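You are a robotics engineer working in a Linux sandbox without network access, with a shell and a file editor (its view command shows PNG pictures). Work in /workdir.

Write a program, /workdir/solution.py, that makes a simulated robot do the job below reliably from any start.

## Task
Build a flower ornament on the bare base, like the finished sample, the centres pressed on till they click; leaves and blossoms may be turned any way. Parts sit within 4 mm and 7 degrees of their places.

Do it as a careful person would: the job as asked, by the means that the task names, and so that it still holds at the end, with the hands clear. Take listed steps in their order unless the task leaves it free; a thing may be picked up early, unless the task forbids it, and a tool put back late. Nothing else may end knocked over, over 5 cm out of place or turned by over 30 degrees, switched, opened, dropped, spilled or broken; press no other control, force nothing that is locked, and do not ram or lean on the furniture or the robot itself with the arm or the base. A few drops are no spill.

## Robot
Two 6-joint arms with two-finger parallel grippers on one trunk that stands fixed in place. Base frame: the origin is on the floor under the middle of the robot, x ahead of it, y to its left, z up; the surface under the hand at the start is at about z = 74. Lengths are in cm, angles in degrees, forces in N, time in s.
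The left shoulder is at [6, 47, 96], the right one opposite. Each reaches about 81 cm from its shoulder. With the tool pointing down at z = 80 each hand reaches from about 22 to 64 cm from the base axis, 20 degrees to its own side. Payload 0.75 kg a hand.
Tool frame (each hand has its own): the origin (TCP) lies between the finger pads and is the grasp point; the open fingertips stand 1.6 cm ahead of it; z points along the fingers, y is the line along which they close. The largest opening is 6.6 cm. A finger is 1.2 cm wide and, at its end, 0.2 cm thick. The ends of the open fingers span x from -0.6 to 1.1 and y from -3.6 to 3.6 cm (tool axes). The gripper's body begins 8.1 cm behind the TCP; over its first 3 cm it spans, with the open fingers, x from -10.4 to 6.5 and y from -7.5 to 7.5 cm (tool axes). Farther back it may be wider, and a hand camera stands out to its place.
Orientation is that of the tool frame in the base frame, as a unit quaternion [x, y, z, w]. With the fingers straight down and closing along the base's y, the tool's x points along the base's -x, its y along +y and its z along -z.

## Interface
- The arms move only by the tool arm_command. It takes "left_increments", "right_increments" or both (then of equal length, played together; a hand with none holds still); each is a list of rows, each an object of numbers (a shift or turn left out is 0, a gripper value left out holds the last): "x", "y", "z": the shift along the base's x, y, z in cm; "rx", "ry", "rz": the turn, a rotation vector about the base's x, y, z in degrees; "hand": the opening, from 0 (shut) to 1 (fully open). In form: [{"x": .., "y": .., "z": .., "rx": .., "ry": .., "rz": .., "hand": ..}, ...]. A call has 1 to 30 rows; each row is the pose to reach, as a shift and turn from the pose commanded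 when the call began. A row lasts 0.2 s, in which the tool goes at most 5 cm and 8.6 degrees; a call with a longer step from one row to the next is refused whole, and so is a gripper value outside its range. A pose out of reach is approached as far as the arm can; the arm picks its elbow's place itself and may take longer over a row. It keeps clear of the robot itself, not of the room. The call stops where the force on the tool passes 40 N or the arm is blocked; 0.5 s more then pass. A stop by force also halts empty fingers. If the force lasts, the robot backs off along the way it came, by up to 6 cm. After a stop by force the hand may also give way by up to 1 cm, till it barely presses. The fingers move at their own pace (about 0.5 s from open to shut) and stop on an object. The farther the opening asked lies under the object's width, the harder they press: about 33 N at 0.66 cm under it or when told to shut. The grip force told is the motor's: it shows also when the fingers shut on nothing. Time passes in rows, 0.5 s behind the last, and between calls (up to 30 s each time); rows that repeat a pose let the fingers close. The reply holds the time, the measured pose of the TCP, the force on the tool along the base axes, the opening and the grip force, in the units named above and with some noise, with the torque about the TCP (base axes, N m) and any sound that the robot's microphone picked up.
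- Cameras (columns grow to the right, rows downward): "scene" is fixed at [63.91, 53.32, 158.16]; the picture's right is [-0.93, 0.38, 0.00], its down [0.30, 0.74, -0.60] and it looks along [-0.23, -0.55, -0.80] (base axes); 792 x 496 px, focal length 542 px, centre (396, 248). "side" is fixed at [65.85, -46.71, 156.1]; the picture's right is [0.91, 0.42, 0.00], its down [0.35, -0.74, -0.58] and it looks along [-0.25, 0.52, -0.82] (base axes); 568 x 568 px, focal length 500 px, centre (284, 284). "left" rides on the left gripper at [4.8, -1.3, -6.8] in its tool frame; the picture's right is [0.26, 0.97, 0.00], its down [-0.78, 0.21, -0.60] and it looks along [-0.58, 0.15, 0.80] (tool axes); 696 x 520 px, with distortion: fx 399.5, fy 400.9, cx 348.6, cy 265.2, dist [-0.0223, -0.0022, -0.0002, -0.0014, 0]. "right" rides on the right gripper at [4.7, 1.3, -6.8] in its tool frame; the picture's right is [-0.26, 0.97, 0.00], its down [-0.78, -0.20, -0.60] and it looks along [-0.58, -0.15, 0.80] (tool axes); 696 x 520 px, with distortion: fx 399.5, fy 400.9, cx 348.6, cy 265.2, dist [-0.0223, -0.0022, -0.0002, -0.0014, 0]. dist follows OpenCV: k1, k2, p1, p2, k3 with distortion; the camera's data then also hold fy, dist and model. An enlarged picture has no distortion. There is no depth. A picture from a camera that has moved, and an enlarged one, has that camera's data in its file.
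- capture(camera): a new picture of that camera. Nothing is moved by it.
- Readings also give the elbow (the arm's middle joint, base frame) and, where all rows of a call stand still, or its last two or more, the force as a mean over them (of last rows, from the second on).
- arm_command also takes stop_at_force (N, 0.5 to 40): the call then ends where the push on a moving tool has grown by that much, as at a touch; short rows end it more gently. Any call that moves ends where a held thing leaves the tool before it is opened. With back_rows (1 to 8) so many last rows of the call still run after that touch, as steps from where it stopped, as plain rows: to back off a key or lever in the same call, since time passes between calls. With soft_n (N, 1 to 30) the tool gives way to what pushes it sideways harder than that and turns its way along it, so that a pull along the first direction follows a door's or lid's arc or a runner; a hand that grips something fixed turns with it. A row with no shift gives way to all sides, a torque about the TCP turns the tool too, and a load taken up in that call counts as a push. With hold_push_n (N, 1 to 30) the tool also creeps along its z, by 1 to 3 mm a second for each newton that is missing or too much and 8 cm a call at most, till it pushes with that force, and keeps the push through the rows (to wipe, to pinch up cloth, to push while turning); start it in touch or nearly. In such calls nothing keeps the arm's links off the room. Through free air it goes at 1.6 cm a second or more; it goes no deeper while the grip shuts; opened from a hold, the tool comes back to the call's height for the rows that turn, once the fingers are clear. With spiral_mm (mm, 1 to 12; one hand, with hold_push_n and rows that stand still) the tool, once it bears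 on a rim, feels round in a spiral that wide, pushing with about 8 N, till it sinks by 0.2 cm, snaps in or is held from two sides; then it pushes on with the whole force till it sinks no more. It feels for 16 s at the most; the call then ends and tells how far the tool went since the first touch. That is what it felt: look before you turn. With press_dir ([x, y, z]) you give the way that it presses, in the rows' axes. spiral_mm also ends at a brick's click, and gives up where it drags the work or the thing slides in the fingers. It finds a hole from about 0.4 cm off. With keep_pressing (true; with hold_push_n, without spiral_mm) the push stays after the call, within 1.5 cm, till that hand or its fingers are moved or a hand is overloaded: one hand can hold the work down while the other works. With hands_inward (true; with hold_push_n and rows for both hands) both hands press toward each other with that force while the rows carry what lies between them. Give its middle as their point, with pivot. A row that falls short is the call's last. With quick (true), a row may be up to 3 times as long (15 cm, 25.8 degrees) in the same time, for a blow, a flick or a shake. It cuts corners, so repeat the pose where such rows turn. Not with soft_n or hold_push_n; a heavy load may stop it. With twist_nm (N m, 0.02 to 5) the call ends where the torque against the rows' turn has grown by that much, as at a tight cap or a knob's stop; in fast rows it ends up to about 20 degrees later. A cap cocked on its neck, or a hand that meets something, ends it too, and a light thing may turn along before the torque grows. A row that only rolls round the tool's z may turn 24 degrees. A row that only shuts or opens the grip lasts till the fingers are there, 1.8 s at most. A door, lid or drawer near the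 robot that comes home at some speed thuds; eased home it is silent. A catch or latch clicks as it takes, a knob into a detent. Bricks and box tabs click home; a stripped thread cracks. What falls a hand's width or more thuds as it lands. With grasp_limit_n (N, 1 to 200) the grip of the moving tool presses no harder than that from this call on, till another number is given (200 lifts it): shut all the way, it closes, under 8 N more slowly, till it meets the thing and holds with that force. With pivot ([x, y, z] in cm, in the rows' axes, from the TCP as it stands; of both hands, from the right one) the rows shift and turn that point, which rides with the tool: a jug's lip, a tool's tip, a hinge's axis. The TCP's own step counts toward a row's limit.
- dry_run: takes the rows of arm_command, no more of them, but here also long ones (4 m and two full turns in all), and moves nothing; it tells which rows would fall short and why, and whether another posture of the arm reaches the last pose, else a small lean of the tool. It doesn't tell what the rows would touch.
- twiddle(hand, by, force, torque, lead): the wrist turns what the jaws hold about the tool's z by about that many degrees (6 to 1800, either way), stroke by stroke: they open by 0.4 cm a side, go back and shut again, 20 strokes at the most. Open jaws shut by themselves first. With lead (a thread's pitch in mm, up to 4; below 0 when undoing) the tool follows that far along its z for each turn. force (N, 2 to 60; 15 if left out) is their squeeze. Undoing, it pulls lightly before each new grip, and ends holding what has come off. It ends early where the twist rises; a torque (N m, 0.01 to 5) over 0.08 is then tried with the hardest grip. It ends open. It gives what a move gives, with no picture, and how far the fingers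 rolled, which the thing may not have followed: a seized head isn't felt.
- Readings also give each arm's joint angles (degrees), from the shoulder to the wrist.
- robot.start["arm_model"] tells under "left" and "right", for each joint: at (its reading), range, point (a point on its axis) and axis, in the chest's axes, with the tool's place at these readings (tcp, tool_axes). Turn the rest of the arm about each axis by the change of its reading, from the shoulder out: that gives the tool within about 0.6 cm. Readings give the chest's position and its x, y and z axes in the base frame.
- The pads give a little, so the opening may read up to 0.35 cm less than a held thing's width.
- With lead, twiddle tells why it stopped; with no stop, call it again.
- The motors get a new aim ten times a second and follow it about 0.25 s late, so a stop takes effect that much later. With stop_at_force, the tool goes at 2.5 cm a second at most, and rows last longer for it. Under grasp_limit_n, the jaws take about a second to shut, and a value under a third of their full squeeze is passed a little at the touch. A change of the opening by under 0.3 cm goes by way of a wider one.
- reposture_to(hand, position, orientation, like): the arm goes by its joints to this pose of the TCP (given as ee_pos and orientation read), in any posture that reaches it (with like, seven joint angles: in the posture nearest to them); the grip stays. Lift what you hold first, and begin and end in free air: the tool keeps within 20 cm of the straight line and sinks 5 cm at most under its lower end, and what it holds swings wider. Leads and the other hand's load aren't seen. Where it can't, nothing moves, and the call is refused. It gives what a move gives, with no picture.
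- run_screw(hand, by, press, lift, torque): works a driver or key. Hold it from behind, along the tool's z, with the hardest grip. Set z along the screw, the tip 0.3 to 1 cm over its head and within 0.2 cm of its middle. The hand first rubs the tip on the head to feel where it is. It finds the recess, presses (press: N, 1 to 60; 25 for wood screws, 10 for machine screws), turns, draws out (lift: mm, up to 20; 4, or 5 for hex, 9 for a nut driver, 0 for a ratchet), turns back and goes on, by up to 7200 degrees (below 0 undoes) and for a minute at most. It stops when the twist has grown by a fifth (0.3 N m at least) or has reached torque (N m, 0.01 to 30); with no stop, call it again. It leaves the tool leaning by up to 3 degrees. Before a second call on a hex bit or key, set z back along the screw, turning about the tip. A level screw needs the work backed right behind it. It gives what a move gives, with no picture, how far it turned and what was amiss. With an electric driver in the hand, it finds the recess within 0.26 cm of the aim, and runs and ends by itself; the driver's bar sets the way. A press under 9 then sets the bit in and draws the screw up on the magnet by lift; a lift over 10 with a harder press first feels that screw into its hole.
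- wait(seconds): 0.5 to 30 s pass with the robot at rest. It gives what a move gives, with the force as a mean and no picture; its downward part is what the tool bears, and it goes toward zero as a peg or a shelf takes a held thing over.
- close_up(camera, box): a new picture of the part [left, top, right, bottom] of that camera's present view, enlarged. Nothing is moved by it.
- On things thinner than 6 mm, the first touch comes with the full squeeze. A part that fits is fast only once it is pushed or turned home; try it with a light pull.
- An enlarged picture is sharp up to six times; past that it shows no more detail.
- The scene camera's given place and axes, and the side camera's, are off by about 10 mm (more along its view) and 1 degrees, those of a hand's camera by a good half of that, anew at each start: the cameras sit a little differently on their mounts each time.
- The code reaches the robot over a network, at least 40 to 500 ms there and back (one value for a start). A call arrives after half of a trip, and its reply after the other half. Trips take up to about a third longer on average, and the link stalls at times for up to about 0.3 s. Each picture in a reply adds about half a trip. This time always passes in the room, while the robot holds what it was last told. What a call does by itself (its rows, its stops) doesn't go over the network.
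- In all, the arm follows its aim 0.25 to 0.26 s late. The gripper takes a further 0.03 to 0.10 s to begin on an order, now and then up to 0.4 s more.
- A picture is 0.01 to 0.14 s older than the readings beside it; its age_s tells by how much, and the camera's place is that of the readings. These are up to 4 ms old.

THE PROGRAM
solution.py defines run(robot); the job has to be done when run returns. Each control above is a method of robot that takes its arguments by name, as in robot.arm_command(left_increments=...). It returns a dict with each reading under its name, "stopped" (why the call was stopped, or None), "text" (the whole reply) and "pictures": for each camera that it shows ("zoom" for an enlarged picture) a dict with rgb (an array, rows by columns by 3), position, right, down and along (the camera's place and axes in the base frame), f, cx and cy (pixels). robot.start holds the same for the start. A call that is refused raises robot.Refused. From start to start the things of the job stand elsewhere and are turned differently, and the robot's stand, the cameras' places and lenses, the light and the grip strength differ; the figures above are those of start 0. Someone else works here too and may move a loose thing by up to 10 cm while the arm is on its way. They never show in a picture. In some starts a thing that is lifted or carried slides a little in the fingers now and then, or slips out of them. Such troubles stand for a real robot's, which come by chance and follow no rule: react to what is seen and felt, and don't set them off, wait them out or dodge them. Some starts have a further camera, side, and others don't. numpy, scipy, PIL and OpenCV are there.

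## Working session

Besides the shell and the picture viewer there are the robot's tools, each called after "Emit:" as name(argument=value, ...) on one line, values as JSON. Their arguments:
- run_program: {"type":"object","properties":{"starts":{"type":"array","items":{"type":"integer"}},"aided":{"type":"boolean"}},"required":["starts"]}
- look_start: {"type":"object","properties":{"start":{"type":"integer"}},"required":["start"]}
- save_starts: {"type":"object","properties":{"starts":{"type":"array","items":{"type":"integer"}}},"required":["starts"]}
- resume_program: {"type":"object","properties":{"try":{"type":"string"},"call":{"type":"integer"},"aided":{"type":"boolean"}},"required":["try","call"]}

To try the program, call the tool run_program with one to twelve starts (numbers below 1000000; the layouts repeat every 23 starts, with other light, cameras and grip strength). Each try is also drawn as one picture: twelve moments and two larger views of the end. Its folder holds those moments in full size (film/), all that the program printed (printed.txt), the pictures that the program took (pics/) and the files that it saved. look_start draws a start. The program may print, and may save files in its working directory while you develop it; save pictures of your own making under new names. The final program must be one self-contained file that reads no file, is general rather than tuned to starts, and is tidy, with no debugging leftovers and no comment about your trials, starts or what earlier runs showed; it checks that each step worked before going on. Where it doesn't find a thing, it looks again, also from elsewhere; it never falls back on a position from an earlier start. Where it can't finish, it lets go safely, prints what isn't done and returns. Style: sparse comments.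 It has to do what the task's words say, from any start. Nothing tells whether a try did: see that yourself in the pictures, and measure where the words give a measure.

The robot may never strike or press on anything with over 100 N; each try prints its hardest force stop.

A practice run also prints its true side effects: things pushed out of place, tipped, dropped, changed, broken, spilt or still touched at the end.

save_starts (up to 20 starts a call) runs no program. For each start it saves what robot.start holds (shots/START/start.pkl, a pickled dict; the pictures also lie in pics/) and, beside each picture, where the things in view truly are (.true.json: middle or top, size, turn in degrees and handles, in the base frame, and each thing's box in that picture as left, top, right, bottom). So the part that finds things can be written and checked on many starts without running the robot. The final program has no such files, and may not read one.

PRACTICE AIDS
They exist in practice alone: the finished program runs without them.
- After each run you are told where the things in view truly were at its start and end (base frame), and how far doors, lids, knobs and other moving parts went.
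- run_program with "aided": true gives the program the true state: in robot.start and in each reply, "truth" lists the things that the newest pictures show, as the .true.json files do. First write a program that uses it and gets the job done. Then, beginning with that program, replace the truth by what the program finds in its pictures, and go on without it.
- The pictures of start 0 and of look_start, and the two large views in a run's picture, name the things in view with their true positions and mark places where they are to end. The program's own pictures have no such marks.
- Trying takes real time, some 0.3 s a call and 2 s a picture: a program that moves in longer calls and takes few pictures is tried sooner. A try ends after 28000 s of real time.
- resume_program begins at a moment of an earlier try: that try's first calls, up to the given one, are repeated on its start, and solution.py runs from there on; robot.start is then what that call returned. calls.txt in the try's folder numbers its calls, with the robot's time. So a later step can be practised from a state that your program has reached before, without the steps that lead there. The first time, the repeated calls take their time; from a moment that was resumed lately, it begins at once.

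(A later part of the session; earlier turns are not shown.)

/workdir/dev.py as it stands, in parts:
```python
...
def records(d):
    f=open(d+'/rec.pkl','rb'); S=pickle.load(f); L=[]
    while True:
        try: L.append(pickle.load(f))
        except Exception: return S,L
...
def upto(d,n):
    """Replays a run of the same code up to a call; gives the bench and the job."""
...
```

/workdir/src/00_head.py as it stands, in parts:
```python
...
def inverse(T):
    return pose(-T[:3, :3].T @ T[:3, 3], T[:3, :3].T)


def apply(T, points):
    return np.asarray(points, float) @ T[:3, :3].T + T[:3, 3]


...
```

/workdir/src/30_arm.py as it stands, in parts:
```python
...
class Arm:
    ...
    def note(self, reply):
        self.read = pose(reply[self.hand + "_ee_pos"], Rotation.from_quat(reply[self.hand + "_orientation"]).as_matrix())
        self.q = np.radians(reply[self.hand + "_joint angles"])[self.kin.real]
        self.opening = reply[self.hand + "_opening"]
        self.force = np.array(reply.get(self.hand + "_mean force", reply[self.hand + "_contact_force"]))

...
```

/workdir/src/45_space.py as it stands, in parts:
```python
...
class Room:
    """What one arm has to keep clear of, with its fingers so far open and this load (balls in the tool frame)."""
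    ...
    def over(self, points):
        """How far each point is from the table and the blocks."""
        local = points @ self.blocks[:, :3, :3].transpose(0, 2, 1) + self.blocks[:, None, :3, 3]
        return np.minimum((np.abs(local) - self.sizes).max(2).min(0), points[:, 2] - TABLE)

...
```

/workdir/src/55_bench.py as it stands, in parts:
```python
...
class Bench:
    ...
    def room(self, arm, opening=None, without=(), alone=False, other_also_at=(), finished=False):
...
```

```bash
cd /workdir && for s in 45 27 3; do echo == $s; grep -E "want|clear|stop|tilt|no place|  !|fix|Trace|Error" runs/026_start$s/log.txt | cut -c1-200 | sed -e 's/time:.*//' ; done
```

```text
== 45
[33 44] fix [ 0.16 -0.18  0.39 -1.65 -1.6   0.91  0.03  0.01  0.11  0.04] [-0.54  0.71  0.49] [0.27 0.24 0.27]
[50 74] fix [ 0.77  0.51 -0.6  -1.31 -1.15 -3.91  0.01 -0.04  0.25  0.11] [ 0.1  -0.22 -1.02] [-0.41  0.16  0.  ]
[53 79] left clear 5.00 [ 83.66  36.08 101.36]
[55 99] left want 66 cmd [  8.08  64.87  38.65   1.45 -18.95  -0.68] read [  7.8  66.1  39.3   0.9 -19.   -0.2] true [  7.91  66.23  39.76  -0.35 -20.55   0.35] [-5.92  0.6   1.16] 
[56 100] left want 68 cmd [  8.08  66.87  39.55   1.85 -18.55  -1.18] read [  7.8  67.9  39.5   1.2 -17.8  -0.7] true [  7.88  67.93  40.08  -0.87 -19.64   0.71] [0.18 0.13 0.89] 
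[57 102] left want 69 cmd [  8.08  67.87  38.66   1.85 -18.95  -1.18] read [  7.9  69.2  39.1   2.5 -18.1  -1.6] true [  8.    69.26  39.59   0.52 -19.71  -0.22] [-5.59  1.24  1.62] 
[58 103] left want 70 cmd [  8.08  68.87  39.56   1.45 -18.95  -0.68] read [  7.9  70.1  39.2   1.8 -18.3  -1.2] true [  8.05  70.19  39.74   0.11 -20.03  -0.26] [-0.06 -0.12  1.12] 
[59 104] left want 71 cmd [  7.68  69.87  39.56   1.45 -18.55  -0.68] read [  7.9  70.4  40.4   1.5 -18.3  -1. ] true [  8.07  70.42  40.96   0.12 -19.94  -0.16] [0.93 0.06 0.7 ] 
[60 105] left want 72 cmd [  7.68  70.87  38.66   1.45 -18.95  -0.68] read [  7.9  70.4  40.4   1.5 -18.3  -1. ] true [  8.08  70.44  41.     0.12 -20.    -0.16] [1.  0.3 1.8] 
[61 106] left want 73 cmd [  7.68  71.87  38.67   1.45 -18.95  -0.68] read [  7.9  70.4  41.8   0.7 -19.    0.1] true [  8.09  70.46  42.34  -0.46 -20.63   0.61] [ 1.4 -0.4  0.7] 
[62 106] left want 74 cmd [  7.68  72.88  38.67   1.85 -18.55  -1.18] read [  7.9  70.4  42.8   1.5 -19.2  -0.6] true [  8.05  70.5   43.39  -0.1  -20.92   0.33] [ 1.1 -0.1  0.2] 
[63 107] left want 75 cmd [  7.68  73.88  38.67   1.85 -18.55  -1.18] read [  7.9  70.4  43.3   0.7 -19.5  -0.2] true [  8.07  70.47  43.87  -0.54 -21.18   0.43] [ 1.5 -0.9  1. ] 
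[64 108] left want 72 cmd [  7.68  70.87  38.66   1.85 -18.55  -1.18] read [  7.9  70.5  43.3   1.3 -19.5  -0.3] true [  8.    70.48  43.91  -0.5  -21.1    0.81] [-1.2  0.3  0.8] 
[65 109] left want 70 cmd [  7.68  67.57  38.66   1.85 -18.55  -1.18] read [  7.9  70.4  40.3   1.6 -18.8  -1.2] true [  8.    70.45  40.83  -0.11 -20.47  -0.15] [-0.54 -0.08 -1.68] 
[66 110] left want 68 cmd [  7.68  65.57  38.65   1.85 -18.55  -0.68] read [  7.9  67.9  38.9   2.8 -17.6  -1.7] true [  7.96  67.98  39.39   0.76 -19.29  -0.29] [-0.45  0.09 -1.53] 
[67 116] right clear 5.00 [ 83.66 -36.1  101.37]
[69 123] right want 66 cmd [  7.03  64.42  40.74   1.11 -19.46   3.66] read [  7.3  65.5  40.7   1.4 -18.7   3.5] true [  8.06  65.98  40.11  -0.05 -19.75  -0.4 ] [0.17 0.39 0.7 ] 
[70 124] right want 68 cmd [  7.03  66.42  39.84   1.51 -19.46   4.16] read [  7.3  67.6  40.3   2.3 -18.8   3.3] true [  8.05  68.21  39.51   1.01 -19.96  -0.58] [-6.31 -0.84  1.36] 
[71 125] right want 69 cmd [  7.03  67.42  40.74   1.11 -19.46   4.16] read [  7.3  68.5  40.8   1.1 -19.    3.7] true [  8.06  69.01  40.13  -0.15 -20.21  -0.21] [0.34 0.63 0.72] 
[72 126] right want 70 cmd [  7.03  68.42  39.84   1.51 -19.06   4.16] read [  7.3  69.5  40.6   1.9 -18.9   3.6] true [  8.04  69.97  40.12   0.66 -20.2   -0.43] [-6.21 -0.84  1.51] 
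[73 127] right want 71 cmd [  7.03  69.42  39.84   1.11 -19.06   4.16] read [  7.2  70.5  40.4   0.2 -18.5   4.7] true [  7.98  70.98  39.78  -1.15 -19.57   0.88] [-5.76 -0.2   1.44] 
[74 128] right want 72 cmd [  7.03  70.42  40.75   1.51 -19.46   3.66] read [  7.2  70.4  41.3   0.7 -18.8   4.6] true [  7.98  70.89  40.63  -0.76 -19.94   0.86] [0.9 0.5 0.5] 
[75 129] right want 73 cmd [  7.43  71.43  39.85   1.51 -19.46   3.66] read [  7.2  70.5  42.    1.3 -19.7   4.3] true [  7.99  71.05  41.31   0.2  -20.86   0.29] [ 1.2 -0.3  0.5] 
[76 130] right want 74 cmd [  7.43  72.43  39.85   1.11 -19.06   3.66] read [  7.2  70.5  43.    0.9 -19.9   4.3] true [  8.    71.01  42.32  -0.33 -21.16   0.34] [0.1 0.7 0.2] 
[77 131] right want 75 cmd [  7.43  73.43  39.85   1.51 -19.06   3.66] read [  7.2  70.5  43.6   0.7 -20.3   4.3] true [  7.96  70.98  43.03  -0.69 -21.52   0.62] [0.4 0.2 1.7] 
[78 132] right want 72 cmd [  7.43  70.42  39.85   1.51 -19.06   3.66] read [  7.2  70.6  43.3   2.2 -19.4   3.1] true [  7.97  71.17  42.7    0.7  -20.56  -0.62] [-4.7  -0.79  1.19] 
[79 133] right want 70 cmd [  7.43  67.12  39.84   1.11 -19.06   4.16] read [  7.2  70.4  40.1   1.1 -18.5   4.1] true [  7.97  70.85  39.53  -0.38 -19.69   0.37] [ 0.39 -0.23 -1.8 ] 
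[80 134] right want 68 cmd [  7.43  65.12  40.74   1.51 -19.46   3.66] read [  7.2  67.6  40.7   0.8 -18.8   4.1] true [  7.96  68.12  40.    -0.79 -20.01   0.51] [ 6.97  1.1  -1.94] 
[81 140] tilt 46 1.30 [59.   -2.19 77.5 ] [53.25 -9.52 78.89]
[84 147] gap want 0.80 is 1.16 tip 2.23 [-3.11 -3.15  4.62]
[85 148] gap want 0.65 is 0.86 tip 2.07 [-3.04 -2.43  3.09]
[86 150] gap want 0.50 is 0.82 tip 2.07 [ 0.57 -0.03  6.15]
[87 151] gap want 0.35 is 0.81 tip 2.08 [4.31 3.63 4.62]
[88 153] gap want 0.20 is 0.84 tip 2.07 [1.87 1.57 8.08]
[89 155] gap want 0.05 is 0.75 tip 2.03 [-2.75 -2.54 12.56]
[90 156] gap want -0.10 is 0.68 tip 1.97 [-4.52 -4.13 17.31]
[91 158] gap want -0.25 is 0.53 tip 1.88 [-1.74 -3.81 17.82]
[92 160] gap want -0.40 is 0.54 tip 1.88 [-2.32 -2.88 20.61]
[93 162] gap want -0.55 is 0.53 tip 1.85 [-1.75 -2.11 22.38]
[94 165] gap want -0.70 is 0.40 tip 1.81 [ 0.02 -1.92 25.09]
[95 167] gap want -0.85 is 0.41 tip 1.79 [-0.37 -2.18 28.92]
[96 169] gap want -1.00 is 0.37 tip 1.79 [-2.7  -4.15 32.95]
[97 172] gap want -1.15 is 0.22 tip 1.67 [-3.06 -4.6  35.54]
[98 174]   ! right stopped in row 8 (right hand): the force on the tool passed its limit at 40 N (the readings are from after the stop); the commanded pose is now the measured one stopped in row 8 (ri
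[98 174] stop the right arm was stopped: stopped in row 8 (right hand): the force on the tool passed its limit at 40 N (the readings are from after the stop); the commanded pose is now the measured on
[102 180] tilt 52 2.00 [59.01 -4.19 77.5 ] [ 53.04 -11.47  77.92]
[105 187] gap want 0.80 is 0.83 tip 3.00 [ 0.1  -0.29  1.24]
[106 188] gap want 0.65 is 0.76 tip 2.91 [-3.18 -2.08  1.7 ]
[107 189] gap want 0.50 is 0.31 tip 2.45 [-1.53 -0.93  1.19]
[108 191] gap want 0.35 is 0.34 tip 2.56 [0.18 0.13 1.06]
[109 192] gap want 0.20 is 0.30 tip 2.50 [-2.23 -1.3   1.41]
[110 193] gap want 0.05 is 0.24 tip 2.47 [-2.91 -1.55  1.76]
[111 194] gap want -0.10 is 0.02 tip 2.25 [0.39 0.4  2.39]
[112 196] gap want -0.25 is 0.02 tip 2.22 [-3.57 -1.03  3.51]
[113 197] gap want -0.40 is -0.08 tip 2.17 [-0.89 -1.12  5.37]
[114 199] gap want -0.55 is -0.10 tip 2.17 [-1.14 -1.02  8.25]
[115 200] gap want -0.70 is -0.14 tip 2.15 [-3.55 -4.33 11.92]
[116 202] gap want -0.85 is -0.33 tip 2.01 [-2.07 -2.52 11.11]
[117 204] gap want -1.00 is -0.35 tip 2.00 [ 6.39  3.53 10.63]
[118 205] gap want -1.15 is -0.37 tip 2.02 [ 4.66  0.17 14.5 ]
[119 207] gap want -1.30 is -0.34 tip 1.98 [ 1.99 -0.21 18.92]
== 27
[26 39] fix [-0.13  0.36  0.01  2.34 -0.87  0.28 -0.01  0.01  0.17  0.04] [ 0.59 -0.07 -2.35] [-0.14  0.49 -0.24]
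[43 71] fix [ 0.78  0.29 -0.17 -3.69 -0.06  3.93 -0.01  0.06  0.2  -0.03] [0.12 0.12 1.37] [-0.03  0.    0.33]
[48 76] left clear 5.00 [ 83.65  36.07 101.36]
[50 97] left want 66 cmd [  8.45  64.67  39.08  -2.14 -19.28  -0.55] read [  8.7  66.2  39.   -2.4 -18.7  -0.5] true [  8.01  66.51  39.09  -0.28 -19.65   0.1 ] [-7.39  0.7   1.02] 
[51 98] left want 68 cmd [  8.45  66.67  39.99  -2.14 -19.69  -0.55] read [  8.7  67.9  39.5  -2.4 -18.9  -0.1] true [  8.03  68.1   39.62   0.2  -19.78   0.03] [-0.37 -0.22  0.82] 
[52 100] left want 69 cmd [  8.45  67.67  39.99  -2.54 -19.69  -0.55] read [  8.7  68.8  39.5  -2.7 -18.9  -0.5] true [  7.96  69.08  39.64  -0.91 -19.75   0.34] [-0.38  0.04  1.1 ] 
[53 101] left want 68 cmd [  8.85  65.37  39.99  -2.14 -19.69  -0.55] read [  8.7  68.5  39.6  -2.4 -18.9  -0.2] true [  8.    68.86  39.6   -0.08 -19.86   0.26] [ 6.6  -0.99 -2.09] 
[54 106] right clear 5.00 [ 83.65 -36.11 101.36]
[56 114] right want 66 cmd [  7.42  64.84  39.89   3.49 -20.43  -3.68] read [  7.1  65.7  40.1   2.3 -20.   -3.1] true [  7.9   65.87  40.04  -1.45 -20.06   1.04] [ 0.89 -0.06  1.21] 
[57 115] right want 68 cmd [  7.42  66.84  38.99   3.89 -20.03  -4.18] read [  7.1  68.1  39.3   3.7 -19.1  -3.7] true [  7.96  68.18  39.47   0.17 -19.24   0.08] [-7.06 -1.22  1.03] 
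[58 116] right want 69 cmd [  7.42  67.84  39.9    3.49 -20.43  -4.18] read [  7.2  68.7  40.5   2.8 -20.5  -3.8] true [  7.97  68.83  40.56  -0.54 -20.68  -0.18] [0.53 0.23 1.08] 
[59 118] right want 70 cmd [  7.42  68.84  39.     3.89 -20.03  -3.68] read [  7.2  69.8  40.    4.2 -19.7  -3.9] true [  8.01  69.95  40.08   0.48 -19.86   0.01] [-6.92 -0.66  1.27] 
[60 119] right want 71 cmd [  7.42  69.84  39.01   3.49 -20.43  -3.68] read [  7.2  70.5  40.1   3.6 -20.5  -3.8] true [  8.03  70.59  40.24  -0.09 -20.63   0.25] [-1.18 -0.1   1.57] 
[61 120] right want 72 cmd [  7.02  70.84  39.01   3.89 -20.03  -4.18] read [  7.2  70.5  40.6   3.8 -20.4  -3.8] true [  8.    70.65  40.76  -0.17 -20.66   0.51] [1.  1.1 1.7] 
[62 121] right want 73 cmd [  7.02  71.85  39.01   3.89 -20.03  -4.18] read [  7.2  70.6  41.9   3.9 -20.5  -4.2] true [  8.09  70.77  41.9    0.77 -20.77  -0.67] [ 2.1  0.4 -0.1] 
[63 122] right want 74 cmd [  7.02  72.85  39.02   3.49 -20.03  -3.68] read [  7.3  70.6  42.    2.9 -21.   -3.5] true [  8.08  70.61  42.25  -0.49 -21.1    0.25] [1.4 0.8 0.4] 
[64 123] right want 75 cmd [  7.02  73.85  39.02   3.89 -20.03  -4.18] read [  7.3  70.6  43.3   3.1 -21.4  -3.5] true [  8.06  70.81  43.32  -0.37 -21.56   0.29] [0.8 1.1 1.1] 
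[65 124] right want 72 cmd [  7.02  70.84  39.01   3.89 -20.03  -4.18] read [  7.2  70.6  43.5   3.  -21.1  -3.4] true [  8.04  70.76  43.54  -0.58 -21.16   0.44] [-3.5 -0.6  0.8] 
[66 126] right want 70 cmd [  7.02  67.54  39.     3.89 -20.03  -4.18] read [  7.2  69.1  42.9   4.5 -21.   -4.5] true [  8.02  69.33  42.85   0.69 -21.12  -0.4 ] [ 1.04 -0.43 -1.63] 
[67 127] right want 68 cmd [  7.02  65.54  38.99   3.49 -20.03  -3.68] read [  7.2  67.8  39.6   3.2 -19.3  -3.8] true [  7.98  67.9   39.84  -0.79 -19.55   0.49] [ 0.13  0.3  -1.97] 
[68 132] tilt 46 1.30 [58.66 -0.56 77.5 ] [53.06 -8.01 78.89]
[71 140] gap want 0.80 is 0.75 tip 1.91 [-4.08 -2.63  1.87]
[72 142] gap want 0.65 is 0.61 tip 1.74 [ 3.82  2.75 -0.42]
[73 143] gap want 0.50 is 0.56 tip 1.73 [3.21 2.   1.25]
[74 144] gap want 0.35 is 0.56 tip 1.69 [-3.96 -2.98  2.81]
[75 146] gap want 0.20 is 0.46 tip 1.68 [ 0.98 -0.92  3.56]
[76 148] gap want 0.05 is 0.43 tip 1.66 [1.65 0.1  6.42]
[77 149] gap want -0.10 is 0.38 tip 1.63 [2.41 0.55 7.85]
[78 151] gap want -0.25 is 0.36 tip 1.59 [-2.29 -3.81  8.1 ]
[79 153] gap want -0.40 is 0.21 tip 1.55 [ 3.7   0.13 11.67]
[80 155] gap want -0.55 is 0.23 tip 1.51 [-0.2  -1.82 12.27]
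[81 157] gap want -0.70 is 0.12 tip 1.48 [ 1.66 -0.61 16.3 ]
[82 159] gap want -0.85 is 0.13 tip 1.43 [-0.52 -3.54 18.08]
[83 161] gap want -1.00 is -0.02 tip 1.39 [ 3.61  0.33 21.68]
[84 163] gap want -1.15 is 0.00 tip 1.39 [ 3.61  1.22 25.5 ]
[85 166] gap want -1.30 is 0.01 tip 1.35 [-1.86 -5.02 29.  ]
[89 173] tilt 52 2.00 [58.66 -0.56 77.5 ] [53.02 -8.1  77.92]
[92 181] gap want 0.80 is 0.93 tip 3.18 [-1.91 -1.43  1.4 ]
[93 182] gap want 0.65 is 0.35 tip 2.50 [ 0.16 -0.1   0.58]
[94 184] gap want 0.50 is 0.49 tip 2.64 [-3.45 -2.19  2.07]
[95 185] gap want 0.35 is 0.44 tip 2.69 [-2.39 -1.47  1.75]
[96 186] gap want 0.20 is 0.07 tip 2.21 [-3.34 -1.79  1.52]
[97 188] gap want 0.05 is -0.11 tip 2.05 [ 3.55  2.17 -2.07]
[98 189] gap want -0.10 is -0.02 tip 2.17 [-1.98 -1.06  1.35]
[99 191] gap want -0.25 is -0.30 tip 1.86 [-3.62 -2.37  2.01]
[100 192] gap want -0.40 is -0.37 tip 1.84 [-3.24 -2.29  1.71]
[101 194] gap want -0.55 is -0.48 tip 1.72 [-2.52 -1.35  1.95]
[102 195] gap want -0.70 is -0.66 tip 1.51 [-3.1  -2.33  1.86]
[103 196] gap want -0.85 is -0.73 tip 1.53 [-3.14 -2.44  2.68]
[104 198] gap want -1.00 is -0.71 tip 1.50 [-1.75 -1.1   3.98]
[105 199] gap want -1.15 is -0.72 tip 1.52 [-0.04 -0.01  7.11]
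[106 201] gap want -1.30 is -0.74 tip 1.59 [-3.6  -3.71  8.5 ]
== 3
[25 34] fix [ 0.02 -0.14  0.31 -0.5   2.46 -0.93  0.01 -0.01  0.08  0.06] [ 0.09 -0.19 -1.21] [ 0.01  0.01 -0.07]
[42 66] fix [ 0.42 -0.08  0.51  1.43 -2.01 -0.65 -0.01 -0.    0.02 -0.02] [ 0.81 -0.01  0.26] [-0.2   0.01 -0.37]
[95 153] left clear 5.00 [ 83.62  36.1  101.38]
[97 160] left want 66 cmd [  8.93  65.12  39.56   0.29 -23.01   1.3 ] read [  8.7  66.3  39.7   0.2 -22.6   1.2] true [  7.96  66.31  39.85  -0.29 -20.17   0.12] [-1.48  0.01  0.88] 
[98 162] left want 68 cmd [  8.93  67.12  39.56   0.69 -22.61   0.8 ] read [  8.7  67.8  40.3   0.7 -22.1   0.9] true [  8.    67.73  40.55   0.44 -19.78  -0.29] [-0.04  0.33  0.84] 
[99 163] left want 69 cmd [  8.93  68.12  38.67   0.29 -23.01   1.3 ] read [  8.7  68.5  39.7  -0.3 -22.6   1.5] true [  7.98  68.43  39.98  -0.98 -20.05   0.71] [-7.61  0.79  1.46] 
[100 164] left want 70 cmd [  8.93  69.12  39.57   0.69 -22.61   0.8 ] read [  8.8  68.6  39.6   1.1 -22.    0.3] true [  8.06  68.52  39.85   1.03 -19.53  -0.98] [-10.48   2.01   4.27] 
[101 165] left want 71 cmd [  8.53  70.12  39.57   0.29 -23.01   1.3 ] read [  8.8  68.7  39.6   0.2 -22.3   1.1] true [  8.05  68.64  39.77  -0.1  -19.73  -0.01] [-6.6  0.8  4.6] 
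[102 166] left want 72 cmd [  8.53  71.13  39.57   0.69 -23.01   1.3 ] read [  8.8  68.9  41.3   0.3 -22.8   1.2] true [  8.    68.93  41.46  -0.53 -20.35   0.58] [-4.5  0.8  4. ] 
[103 167] left want 73 cmd [  8.53  72.13  38.68   0.69 -22.61   0.8 ] read [  8.8  69.   42.7   0.6 -23.3   1.2] true [  8.09  69.02  42.88   0.58 -20.73  -0.21] [-3.9  0.6  3.7] 
[104 167] left want 74 cmd [  8.53  73.13  38.68   0.29 -22.61   1.3 ] read [  8.8  69.1  42.9   0.6 -23.7   1.2] true [  8.05  69.07  43.06   0.24 -21.12   0.01] [-3.7  1.3  5.2] 
[105 168] left want 75 cmd [  8.53  74.13  38.68   0.29 -22.61   1.3 ] read [  8.8  69.2  44.    0.8 -24.    0.9] true [  8.04  69.11  44.3    0.36 -21.59  -0.11] [-4.3  1.   2.8] 
[106 169] left want 72 cmd [  8.53  71.13  38.67   0.29 -22.61   1.3 ] read [  8.8  69.1  44.1   1.  -24.1   0.8] true [  8.08  69.04  44.41   0.91 -21.55  -0.6 ] [-7.7  1.2  3.9] 
[107 170] left want 70 cmd [  8.53  69.12  38.67   0.29 -22.61   1.3 ] read [  8.8  68.8  42.2  -0.6 -23.4   1.5] true [  8.03  68.78  42.51  -1.07 -20.96   0.52] [-11.8    1.42   4.35] 
[108 172] left want 68 cmd [  8.53  65.82  38.66   0.69 -22.61   0.8 ] read [  8.8  68.4  39.1   1.3 -22.1   0.2] true [  8.01  68.31  39.41   0.42 -19.62  -0.47] [-7.86  1.55  1.55] 
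[109 177] right clear 5.00 [ 83.62 -36.08 101.38]
[111 184] right want 66 cmd [  7.38  65.15  38.56  -1.23 -18.09   0.4 ] read [  7.6  66.1  39.3  -0.7 -17.4  -0.3] true [  8.02  66.01  39.69   1.03 -19.36  -1.13] [-6.09 -0.83  0.81] 
[112 185] right want 68 cmd [  7.38  67.15  39.46  -1.63 -18.49   0.9 ] read [  7.6  68.3  39.4  -2.5 -18.3   1.9] true [  8.01  68.21  39.76  -1.03 -20.29   1.24] [-0.38  0.    0.75] 
[113 187] right want 69 cmd [  7.38  68.15  39.47  -1.23 -18.09   0.4 ] read [  7.6  69.1  39.8  -0.5 -17.9   0. ] true [  8.01  69.05  40.07   1.06 -19.72  -0.81] [-1.06 -0.66  0.89] 
[114 188] right want 70 cmd [  7.38  69.15  38.57  -1.63 -18.49   0.9 ] read [  7.6  70.   39.6  -2.5 -18.3   1.5] true [  8.    69.99  39.84  -0.79 -20.33   0.55] [-6.53 -0.71  1.96] 
[115 189] right want 71 cmd [  7.38  70.15  39.47  -1.23 -18.09   0.4 ] read [  7.6  70.3  40.8  -1.1 -18.3   0.4] true [  7.96  70.25  41.11   0.18 -20.25   0.05] [ 0.37 -0.6   0.82] 
[116 190] right want 72 cmd [  7.78  71.16  38.57  -1.63 -18.09   0.4 ] read [  7.6  70.4  40.8  -1.1 -18.3   0.4] true [  7.98  70.27  41.15   0.47 -20.31  -0.3 ] [ 0.8 -0.3 -0.1] 
[117 191] right want 73 cmd [  7.78  72.16  38.58  -1.63 -18.09   0.9 ] read [  7.6  70.6  41.5  -1.2 -18.3   0.4] true [  7.99  70.42  41.89   0.53 -20.22  -0.46] [ 1.8  0.3 -0.1] 
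[118 192] right want 74 cmd [  7.78  73.16  38.58  -1.63 -18.09   0.9 ] read [  7.6  70.5  42.3  -1.4 -18.8   0.5] true [  7.95  70.49  42.68  -0.03 -20.9   -0.09] [0.8 0.2 1.6] 
[119 192] right want 75 cmd [  7.78  74.16  38.58  -1.23 -18.09   0.9 ] read [  7.6  70.5  43.2  -1.6 -19.4   0.8] true [  7.99  70.43  43.59   0.08 -21.43  -0.01] [1.5 1.  0.3] 
[120 193] right want 72 cmd [  7.78  71.16  38.57  -1.63 -18.09   0.9 ] read [  7.6  70.5  43.2  -1.6 -19.4   0.9] true [  7.96  70.42  43.63  -0.24 -21.38   0.21] [0.6 0.7 0.6] 
[121 195] right want 70 cmd [  7.78  67.85  38.57  -1.23 -18.09   0.4 ] read [  7.6  70.5  40.1  -0.7 -17.7  -0.1] true [  7.99  70.48  40.51   1.03 -19.78  -0.98] [-0.2  -0.39 -1.46] 
[122 196] right want 68 cmd [  7.78  65.85  38.56  -1.63 -18.49   0.9 ] read [  7.6  67.7  40.1  -2.  -18.4   1. ] true [  7.97  67.61  40.45  -0.61 -20.35   0.51] [ 1.01  0.13 -1.48] 
[123 202] tilt 46 1.30 [63.2  -5.19 77.5 ] [53.97 -6.46 78.89]
[126 209] gap want 0.80 is 0.90 tip 2.08 [-3.39 -3.17  2.34]
[127 211] gap want 0.65 is 0.75 tip 1.97 [ 7.08  4.75 -0.55]
[128 212] gap want 0.50 is 0.81 tip 1.96 [3.   0.44 4.47]
[129 213] gap want 0.35 is 0.74 tip 1.97 [ 0.15 -0.5   7.13]
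[130 215] gap want 0.20 is 0.75 tip 1.98 [-3.04 -4.82 10.02]
[131 217] gap want 0.05 is 0.75 tip 1.96 [-4.5  -5.84 12.53]
[132 219] gap want -0.10 is 0.58 tip 1.88 [-6.5  -6.58 12.83]
[133 220] gap want -0.25 is 0.58 tip 1.87 [-1.56 -4.48 16.43]
[134 222] gap want -0.40 is 0.54 tip 1.88 [-2.06 -3.75 19.12]
[135 224] gap want -0.55 is 0.60 tip 1.88 [-3.37 -5.59 21.86]
[136 227] gap want -0.70 is 0.51 tip 1.87 [-7.1  -8.52 26.69]
[137 228] gap want -0.85 is 0.48 tip 1.89 [-1.6 -5.8 30.6]
[138 231] gap want -1.00 is 0.47 tip 1.87 [-2.2 -5.8 29.4]
[139 232] gap want -1.15 is 0.46 tip 1.88 [-0.3 -4.6 30.3]
[140 234] gap want -1.30 is 0.40 tip 1.88 [ 3.1 -2.  31.2]
[144 241] tilt 52 2.00 [63.96 -3.35 77.5 ] [55.71 -7.87 77.92]
[147 249] gap want 0.80 is 0.98 tip 3.25 [-2.52 -2.05  1.34]
[148 250] gap want 0.65 is 0.57 tip 2.73 [ 3.91  3.14 -1.37]
[149 252] gap want 0.50 is 0.15 tip 2.21 [-0.62 -0.27  0.66]
[150 253] gap want 0.35 is 0.50 tip 2.71 [-3.13 -3.    1.47]
[151 255] gap want 0.20 is 0.25 tip 2.47 [0.97 0.64 0.96]
[152 256] gap want 0.05 is 0.01 tip 2.14 [-3.43 -2.6   1.49]
[153 257] gap want -0.10 is -0.01 tip 2.16 [0.55 0.24 1.02]
[154 258] gap want -0.25 is -0.22 tip 2.02 [-4.84 -3.33  1.31]
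[155 260] gap want -0.40 is -0.25 tip 1.93 [ 0.16 -0.24  3.19]
[156 261] gap want -0.55 is -0.31 tip 1.94 [0.72 0.3  2.81]
[157 263] gap want -0.70 is -0.32 tip 1.94 [-4.25 -4.12  4.37]
[158 264] gap want -0.85 is -0.45 tip 1.85 [-3.33 -3.39  5.49]
[159 266] gap want -1.00 is -0.45 tip 1.86 [2.29 1.01 7.88]
[160 268] gap want -1.15 is -0.48 tip 1.86 [-1.31 -1.9  11.34]
[161 269] gap want -1.30 is -0.57 tip 1.82 [-3.03 -4.54 12.3 ]
```

```bash
cd /workdir && ls runs/026_start*/dbg/*touch* && cat mont.py | head -20 && python3 -c "
from mont import mont
import glob,cv2
F=sorted(glob.glob('runs/026_start*/dbg/*touch*'))
import numpy as np
ims=[cv2.resize(cv2.imread(f),(500,int(500*cv2.imread(f).shape[0]/cv2.imread(f).shape[1]))) for f in F]
H=max(i.shape[0] for i in ims)
ims=[np.pad(i,((0,H-i.shape[0]),(0,0),(0,0))) for i in ims]
while len(ims)%4: ims.append(0*ims[0])
cv2.imwrite('o.png',np.vstack([np.hstack(ims[i:i+4]) for i in range(0,len(ims),4)]))
"
```

```text
runs/026_start27/dbg/0086_003_touch.jpg
runs/026_start27/dbg/0087_004_touch.jpg
runs/026_start27/dbg/0107_005_touch.jpg
runs/026_start27/dbg/0108_006_touch.jpg
runs/026_start3/dbg/0141_002_touch.jpg
runs/026_start3/dbg/0142_003_touch.jpg
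runs/026_start3/dbg/0162_004_touch.jpg
runs/026_start3/dbg/0163_005_touch.jpg
runs/026_start45/dbg/0099_001_touch.jpg
runs/026_start45/dbg/0100_002_touch.jpg
runs/026_start45/dbg/0120_003_touch.jpg
runs/026_start45/dbg/0121_004_touch.jpg
import sys,cv2,numpy as np
def mont(files,out,cols=3,w=640,labels=None):
    ims=[]
    for i,f in enumerate(files):
        im=cv2.imread(f) if isinstance(f,str) else f
        if im is None: continue
        s=w/im.shape[1]; im=cv2.resize(im,None,fx=s,fy=s,interpolation=cv2.INTER_AREA if s<1 else cv2.INTER_CUBIC)
        lab=labels[i] if labels else (f[-34:] if isinstance(f,str) else str(i))
        cv2.putText(im,lab,(4,14),0,0.45,(0,0,0),3);cv2.putText(im,lab,(4,14),0,0.45,(0,255,255),1)
        ims.append(im)
    h=max(i.shape[0] for i in ims)
    ims=[cv2.copyMakeBorder(i,0,h-i.shape[0],0,w-i.shape[1],0) for i in ims]
    while len(ims)%cols: ims.append(np.zeros_like(ims[0]))
    cv2.imwrite(out,np.vstack([np.hstack(ims[i:i+cols]) for i in range(0,len(ims),cols)]))
if __name__=='__main__':
    mont(sys.argv[4:],sys.argv[1],int(sys.argv[2]),int(sys.argv[3]))
```

View /workdir/o.png

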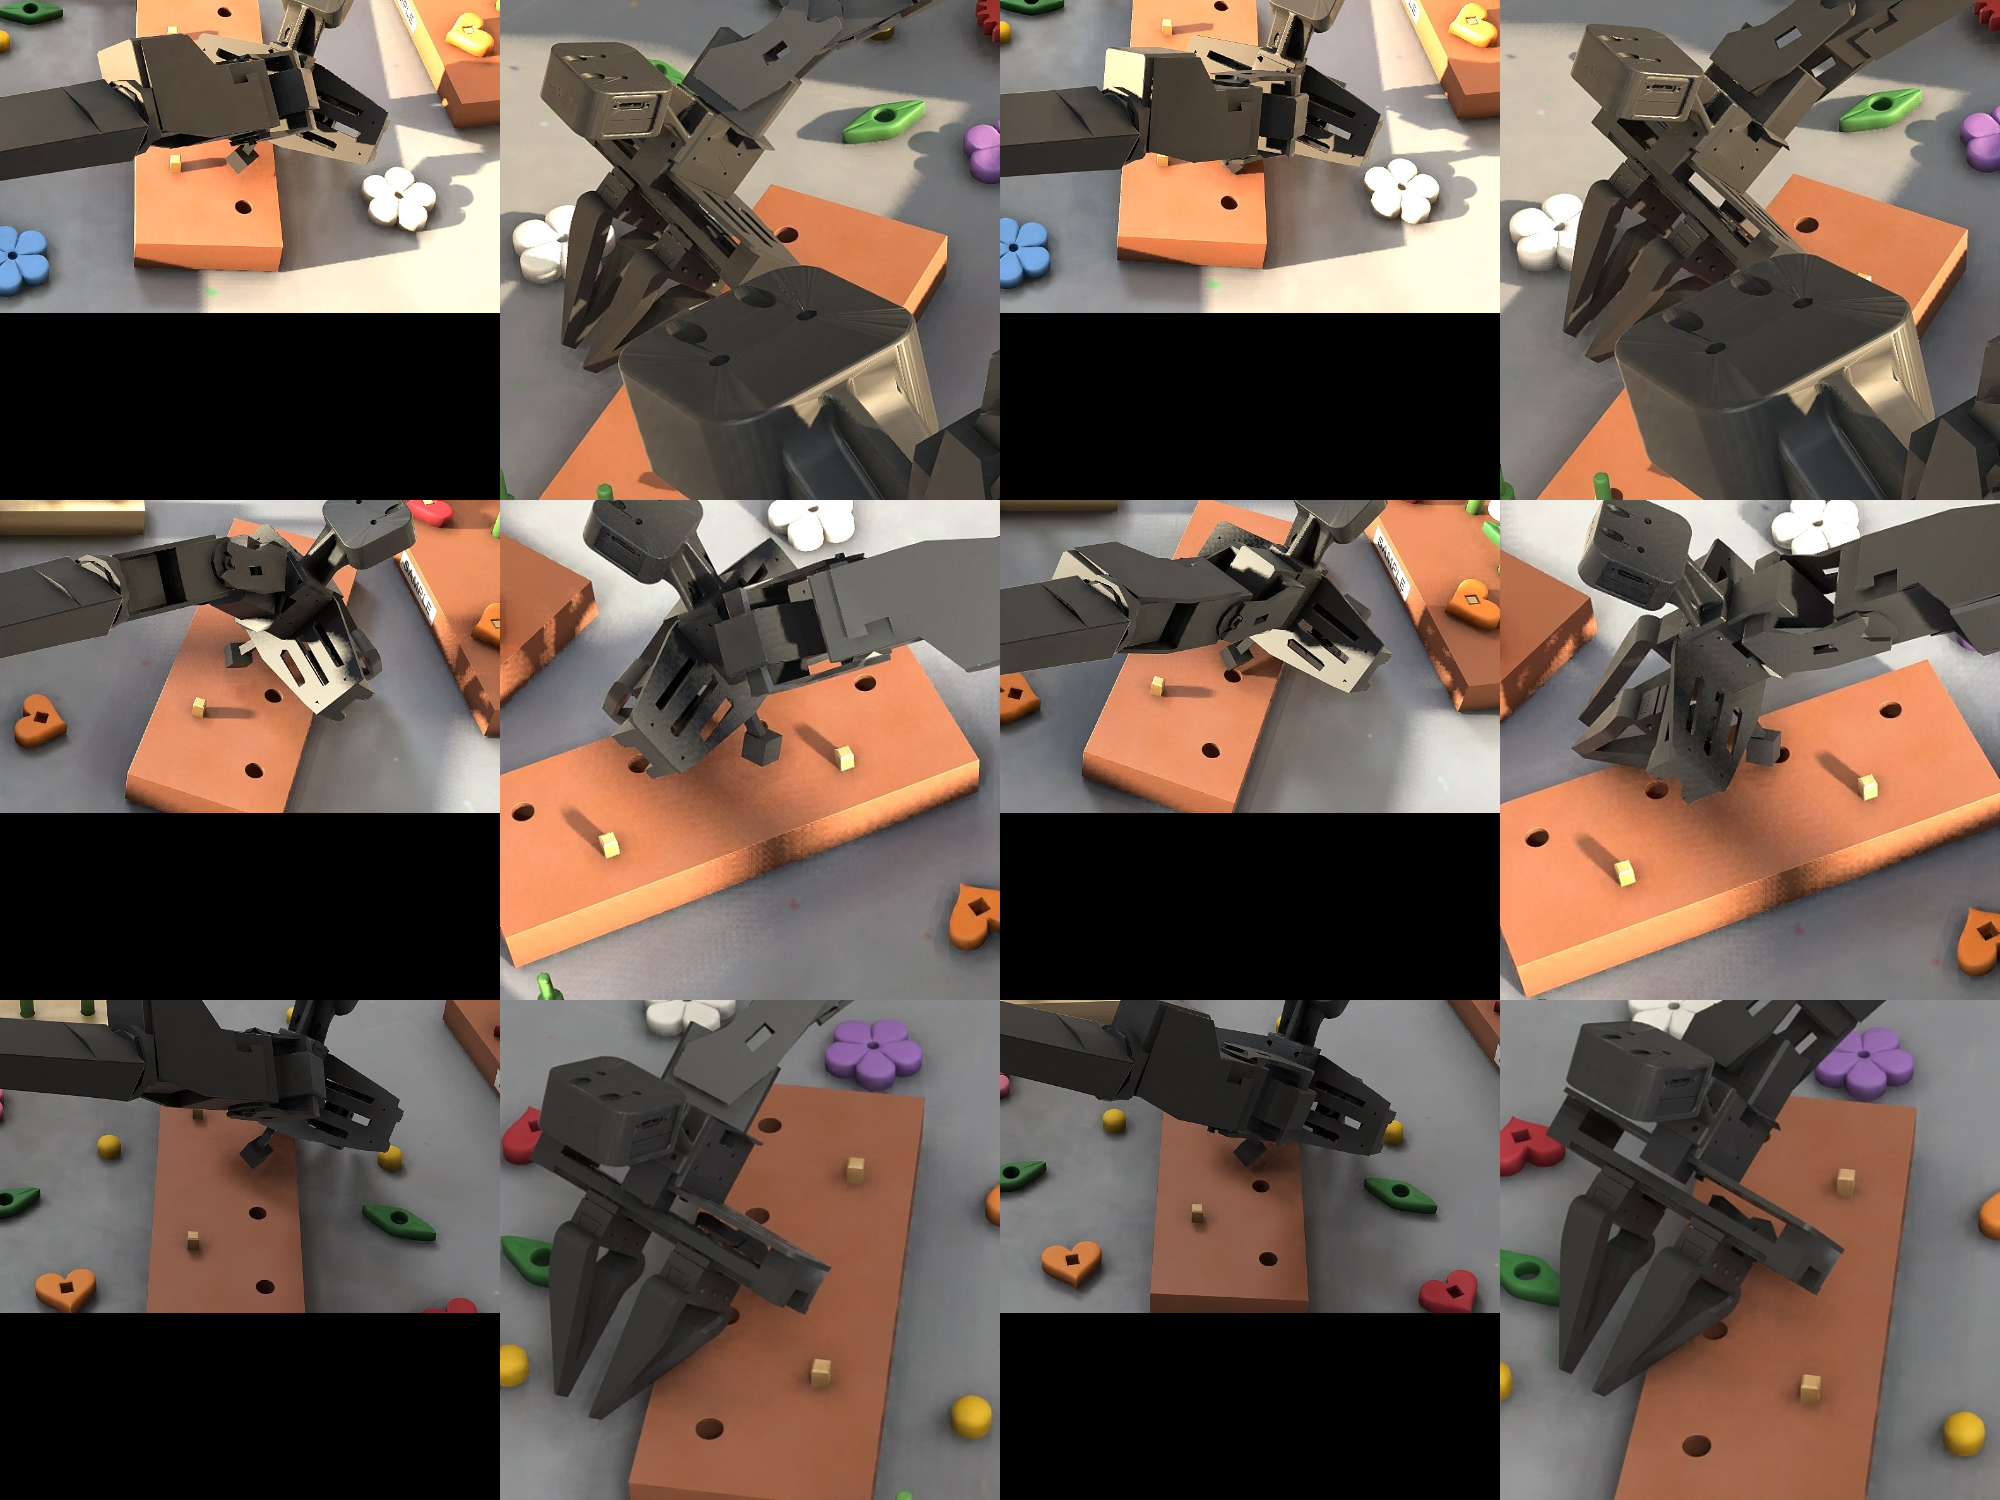

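```bash
cd /workdir && cat > t30.py <<'EOF'
from dev import *
import dev
for s,n,calls in ((45,53,(84,85,86,110,111,112,113)),(27,48,(71,72,73,74,75,102,103,104)),(3,95,(126,127,128,153,154,155,156))):
    b,j=upto('026_start%d'%s,n+1)
    S,L=records('runs/026_start%d'%s); arm=b.arms[1]
    for c in calls:
        arm.note(L[c-1][2]); room=Room(arm,[b.base],np.zeros((0,4)),arm.opening); tool=arm.T
        local=apply(inverse(tool),room.balls[:,:3]); out=np.maximum(np.abs(local-room.middle)-room.half,0)
        g=(np.sqrt((out*out).sum(2))-room.balls[:,3]-room.pad[:,None]).min(1)
        fl=room.over(apply(tool,room.corners)).reshape(-1,8).min(1)-room.pad
        print(s,c,'F %.1f'%arm.force[2],'edge: box %d %.2f'%(g.argmin(),g.min()),'floor: finger %.2f cam %.2f'%(fl[:14].min(),fl[-1]))
EOF
python3 t30.py 2>&1 | tail -40
```

```text
Traceback (most recent call last):
  File "/workdir/t30.py", line 4, in <module>
    b,j=upto('026_start%d'%s,n+1)
        ~~~~^^^^^^^^^^^^^^^^^^^^^
  File "/workdir/dev.py", line 66, in upto
    try: b.survey(); j=Job(b); j.build()
                               ~~~~~~~^^
  File "<string>", line 2515, in build
  File "<string>", line 2483, in fill
  File "<string>", line 2451, in move
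  File "<string>", line 2100, in take
  File "<string>", line 2089, in approach
  File "<string>", line 2012, in locate
  File "<string>", line 1335, in look
  File "/workdir/dev.py", line 35, in call
    assert self.L[self.i][0]=='close_up',(self.i,self.L[self.i][0],name)
           ^^^^^^^^^^^^^^^^^^^^^^^^^^^^^
AssertionError: (54, 'arm_command', 'close_up')
```

```bash
cd /workdir && sed -i "s/b,j=upto('026_start%d'%s,n+1)/b,j=upto('026_start%d'%s,n)/" t30.py && python3 t30.py 2>&1 | tail -40
```

```text
45 84 F 4.6 edge: box 2 0.05 floor: finger -0.04 cam 1.16
45 85 F 3.1 edge: box 4 -0.05 floor: finger -0.14 cam 0.86
45 86 F 6.2 edge: box 4 -0.05 floor: finger -0.16 cam 0.82
45 110 F 1.8 edge: box 2 0.16 floor: finger 0.09 cam 0.24
45 111 F 2.4 edge: box 4 0.06 floor: finger -0.11 cam 0.02
45 112 F 3.5 edge: box 4 0.03 floor: finger -0.18 cam 0.02
45 113 F 5.4 edge: box 4 0.01 floor: finger -0.20 cam -0.08
27 71 F 1.9 edge: box 4 0.14 floor: finger 0.17 cam 0.75
27 72 F -0.4 edge: box 4 0.20 floor: finger -0.02 cam 0.61
27 73 F 1.2 edge: box 4 0.16 floor: finger 0.00 cam 0.56
27 74 F 2.8 edge: box 4 0.25 floor: finger -0.06 cam 0.56
27 75 F 3.6 edge: box 6 0.20 floor: finger -0.09 cam 0.46
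27 102 F 1.9 edge: box 6 -0.08 floor: finger -0.49 cam -0.66
27 103 F 2.7 edge: box 6 -0.07 floor: finger -0.45 cam -0.73
27 104 F 4.0 edge: box 6 -0.09 floor: finger -0.45 cam -0.71
3 126 F 2.3 edge: box 4 0.01 floor: finger -0.12 cam 0.90
3 127 F -0.6 edge: box 4 0.10 floor: finger -0.18 cam 0.75
3 128 F 4.5 edge: box 4 0.11 floor: finger -0.17 cam 0.81
3 153 F 1.0 edge: box 2 0.00 floor: finger -0.19 cam -0.02
3 154 F 1.3 edge: box 2 0.02 floor: finger -0.36 cam -0.22
3 155 F 3.2 edge: box 4 -0.03 floor: finger -0.42 cam -0.25
3 156 F 2.8 edge: box 4 -0.02 floor: finger -0.43 cam -0.31
```

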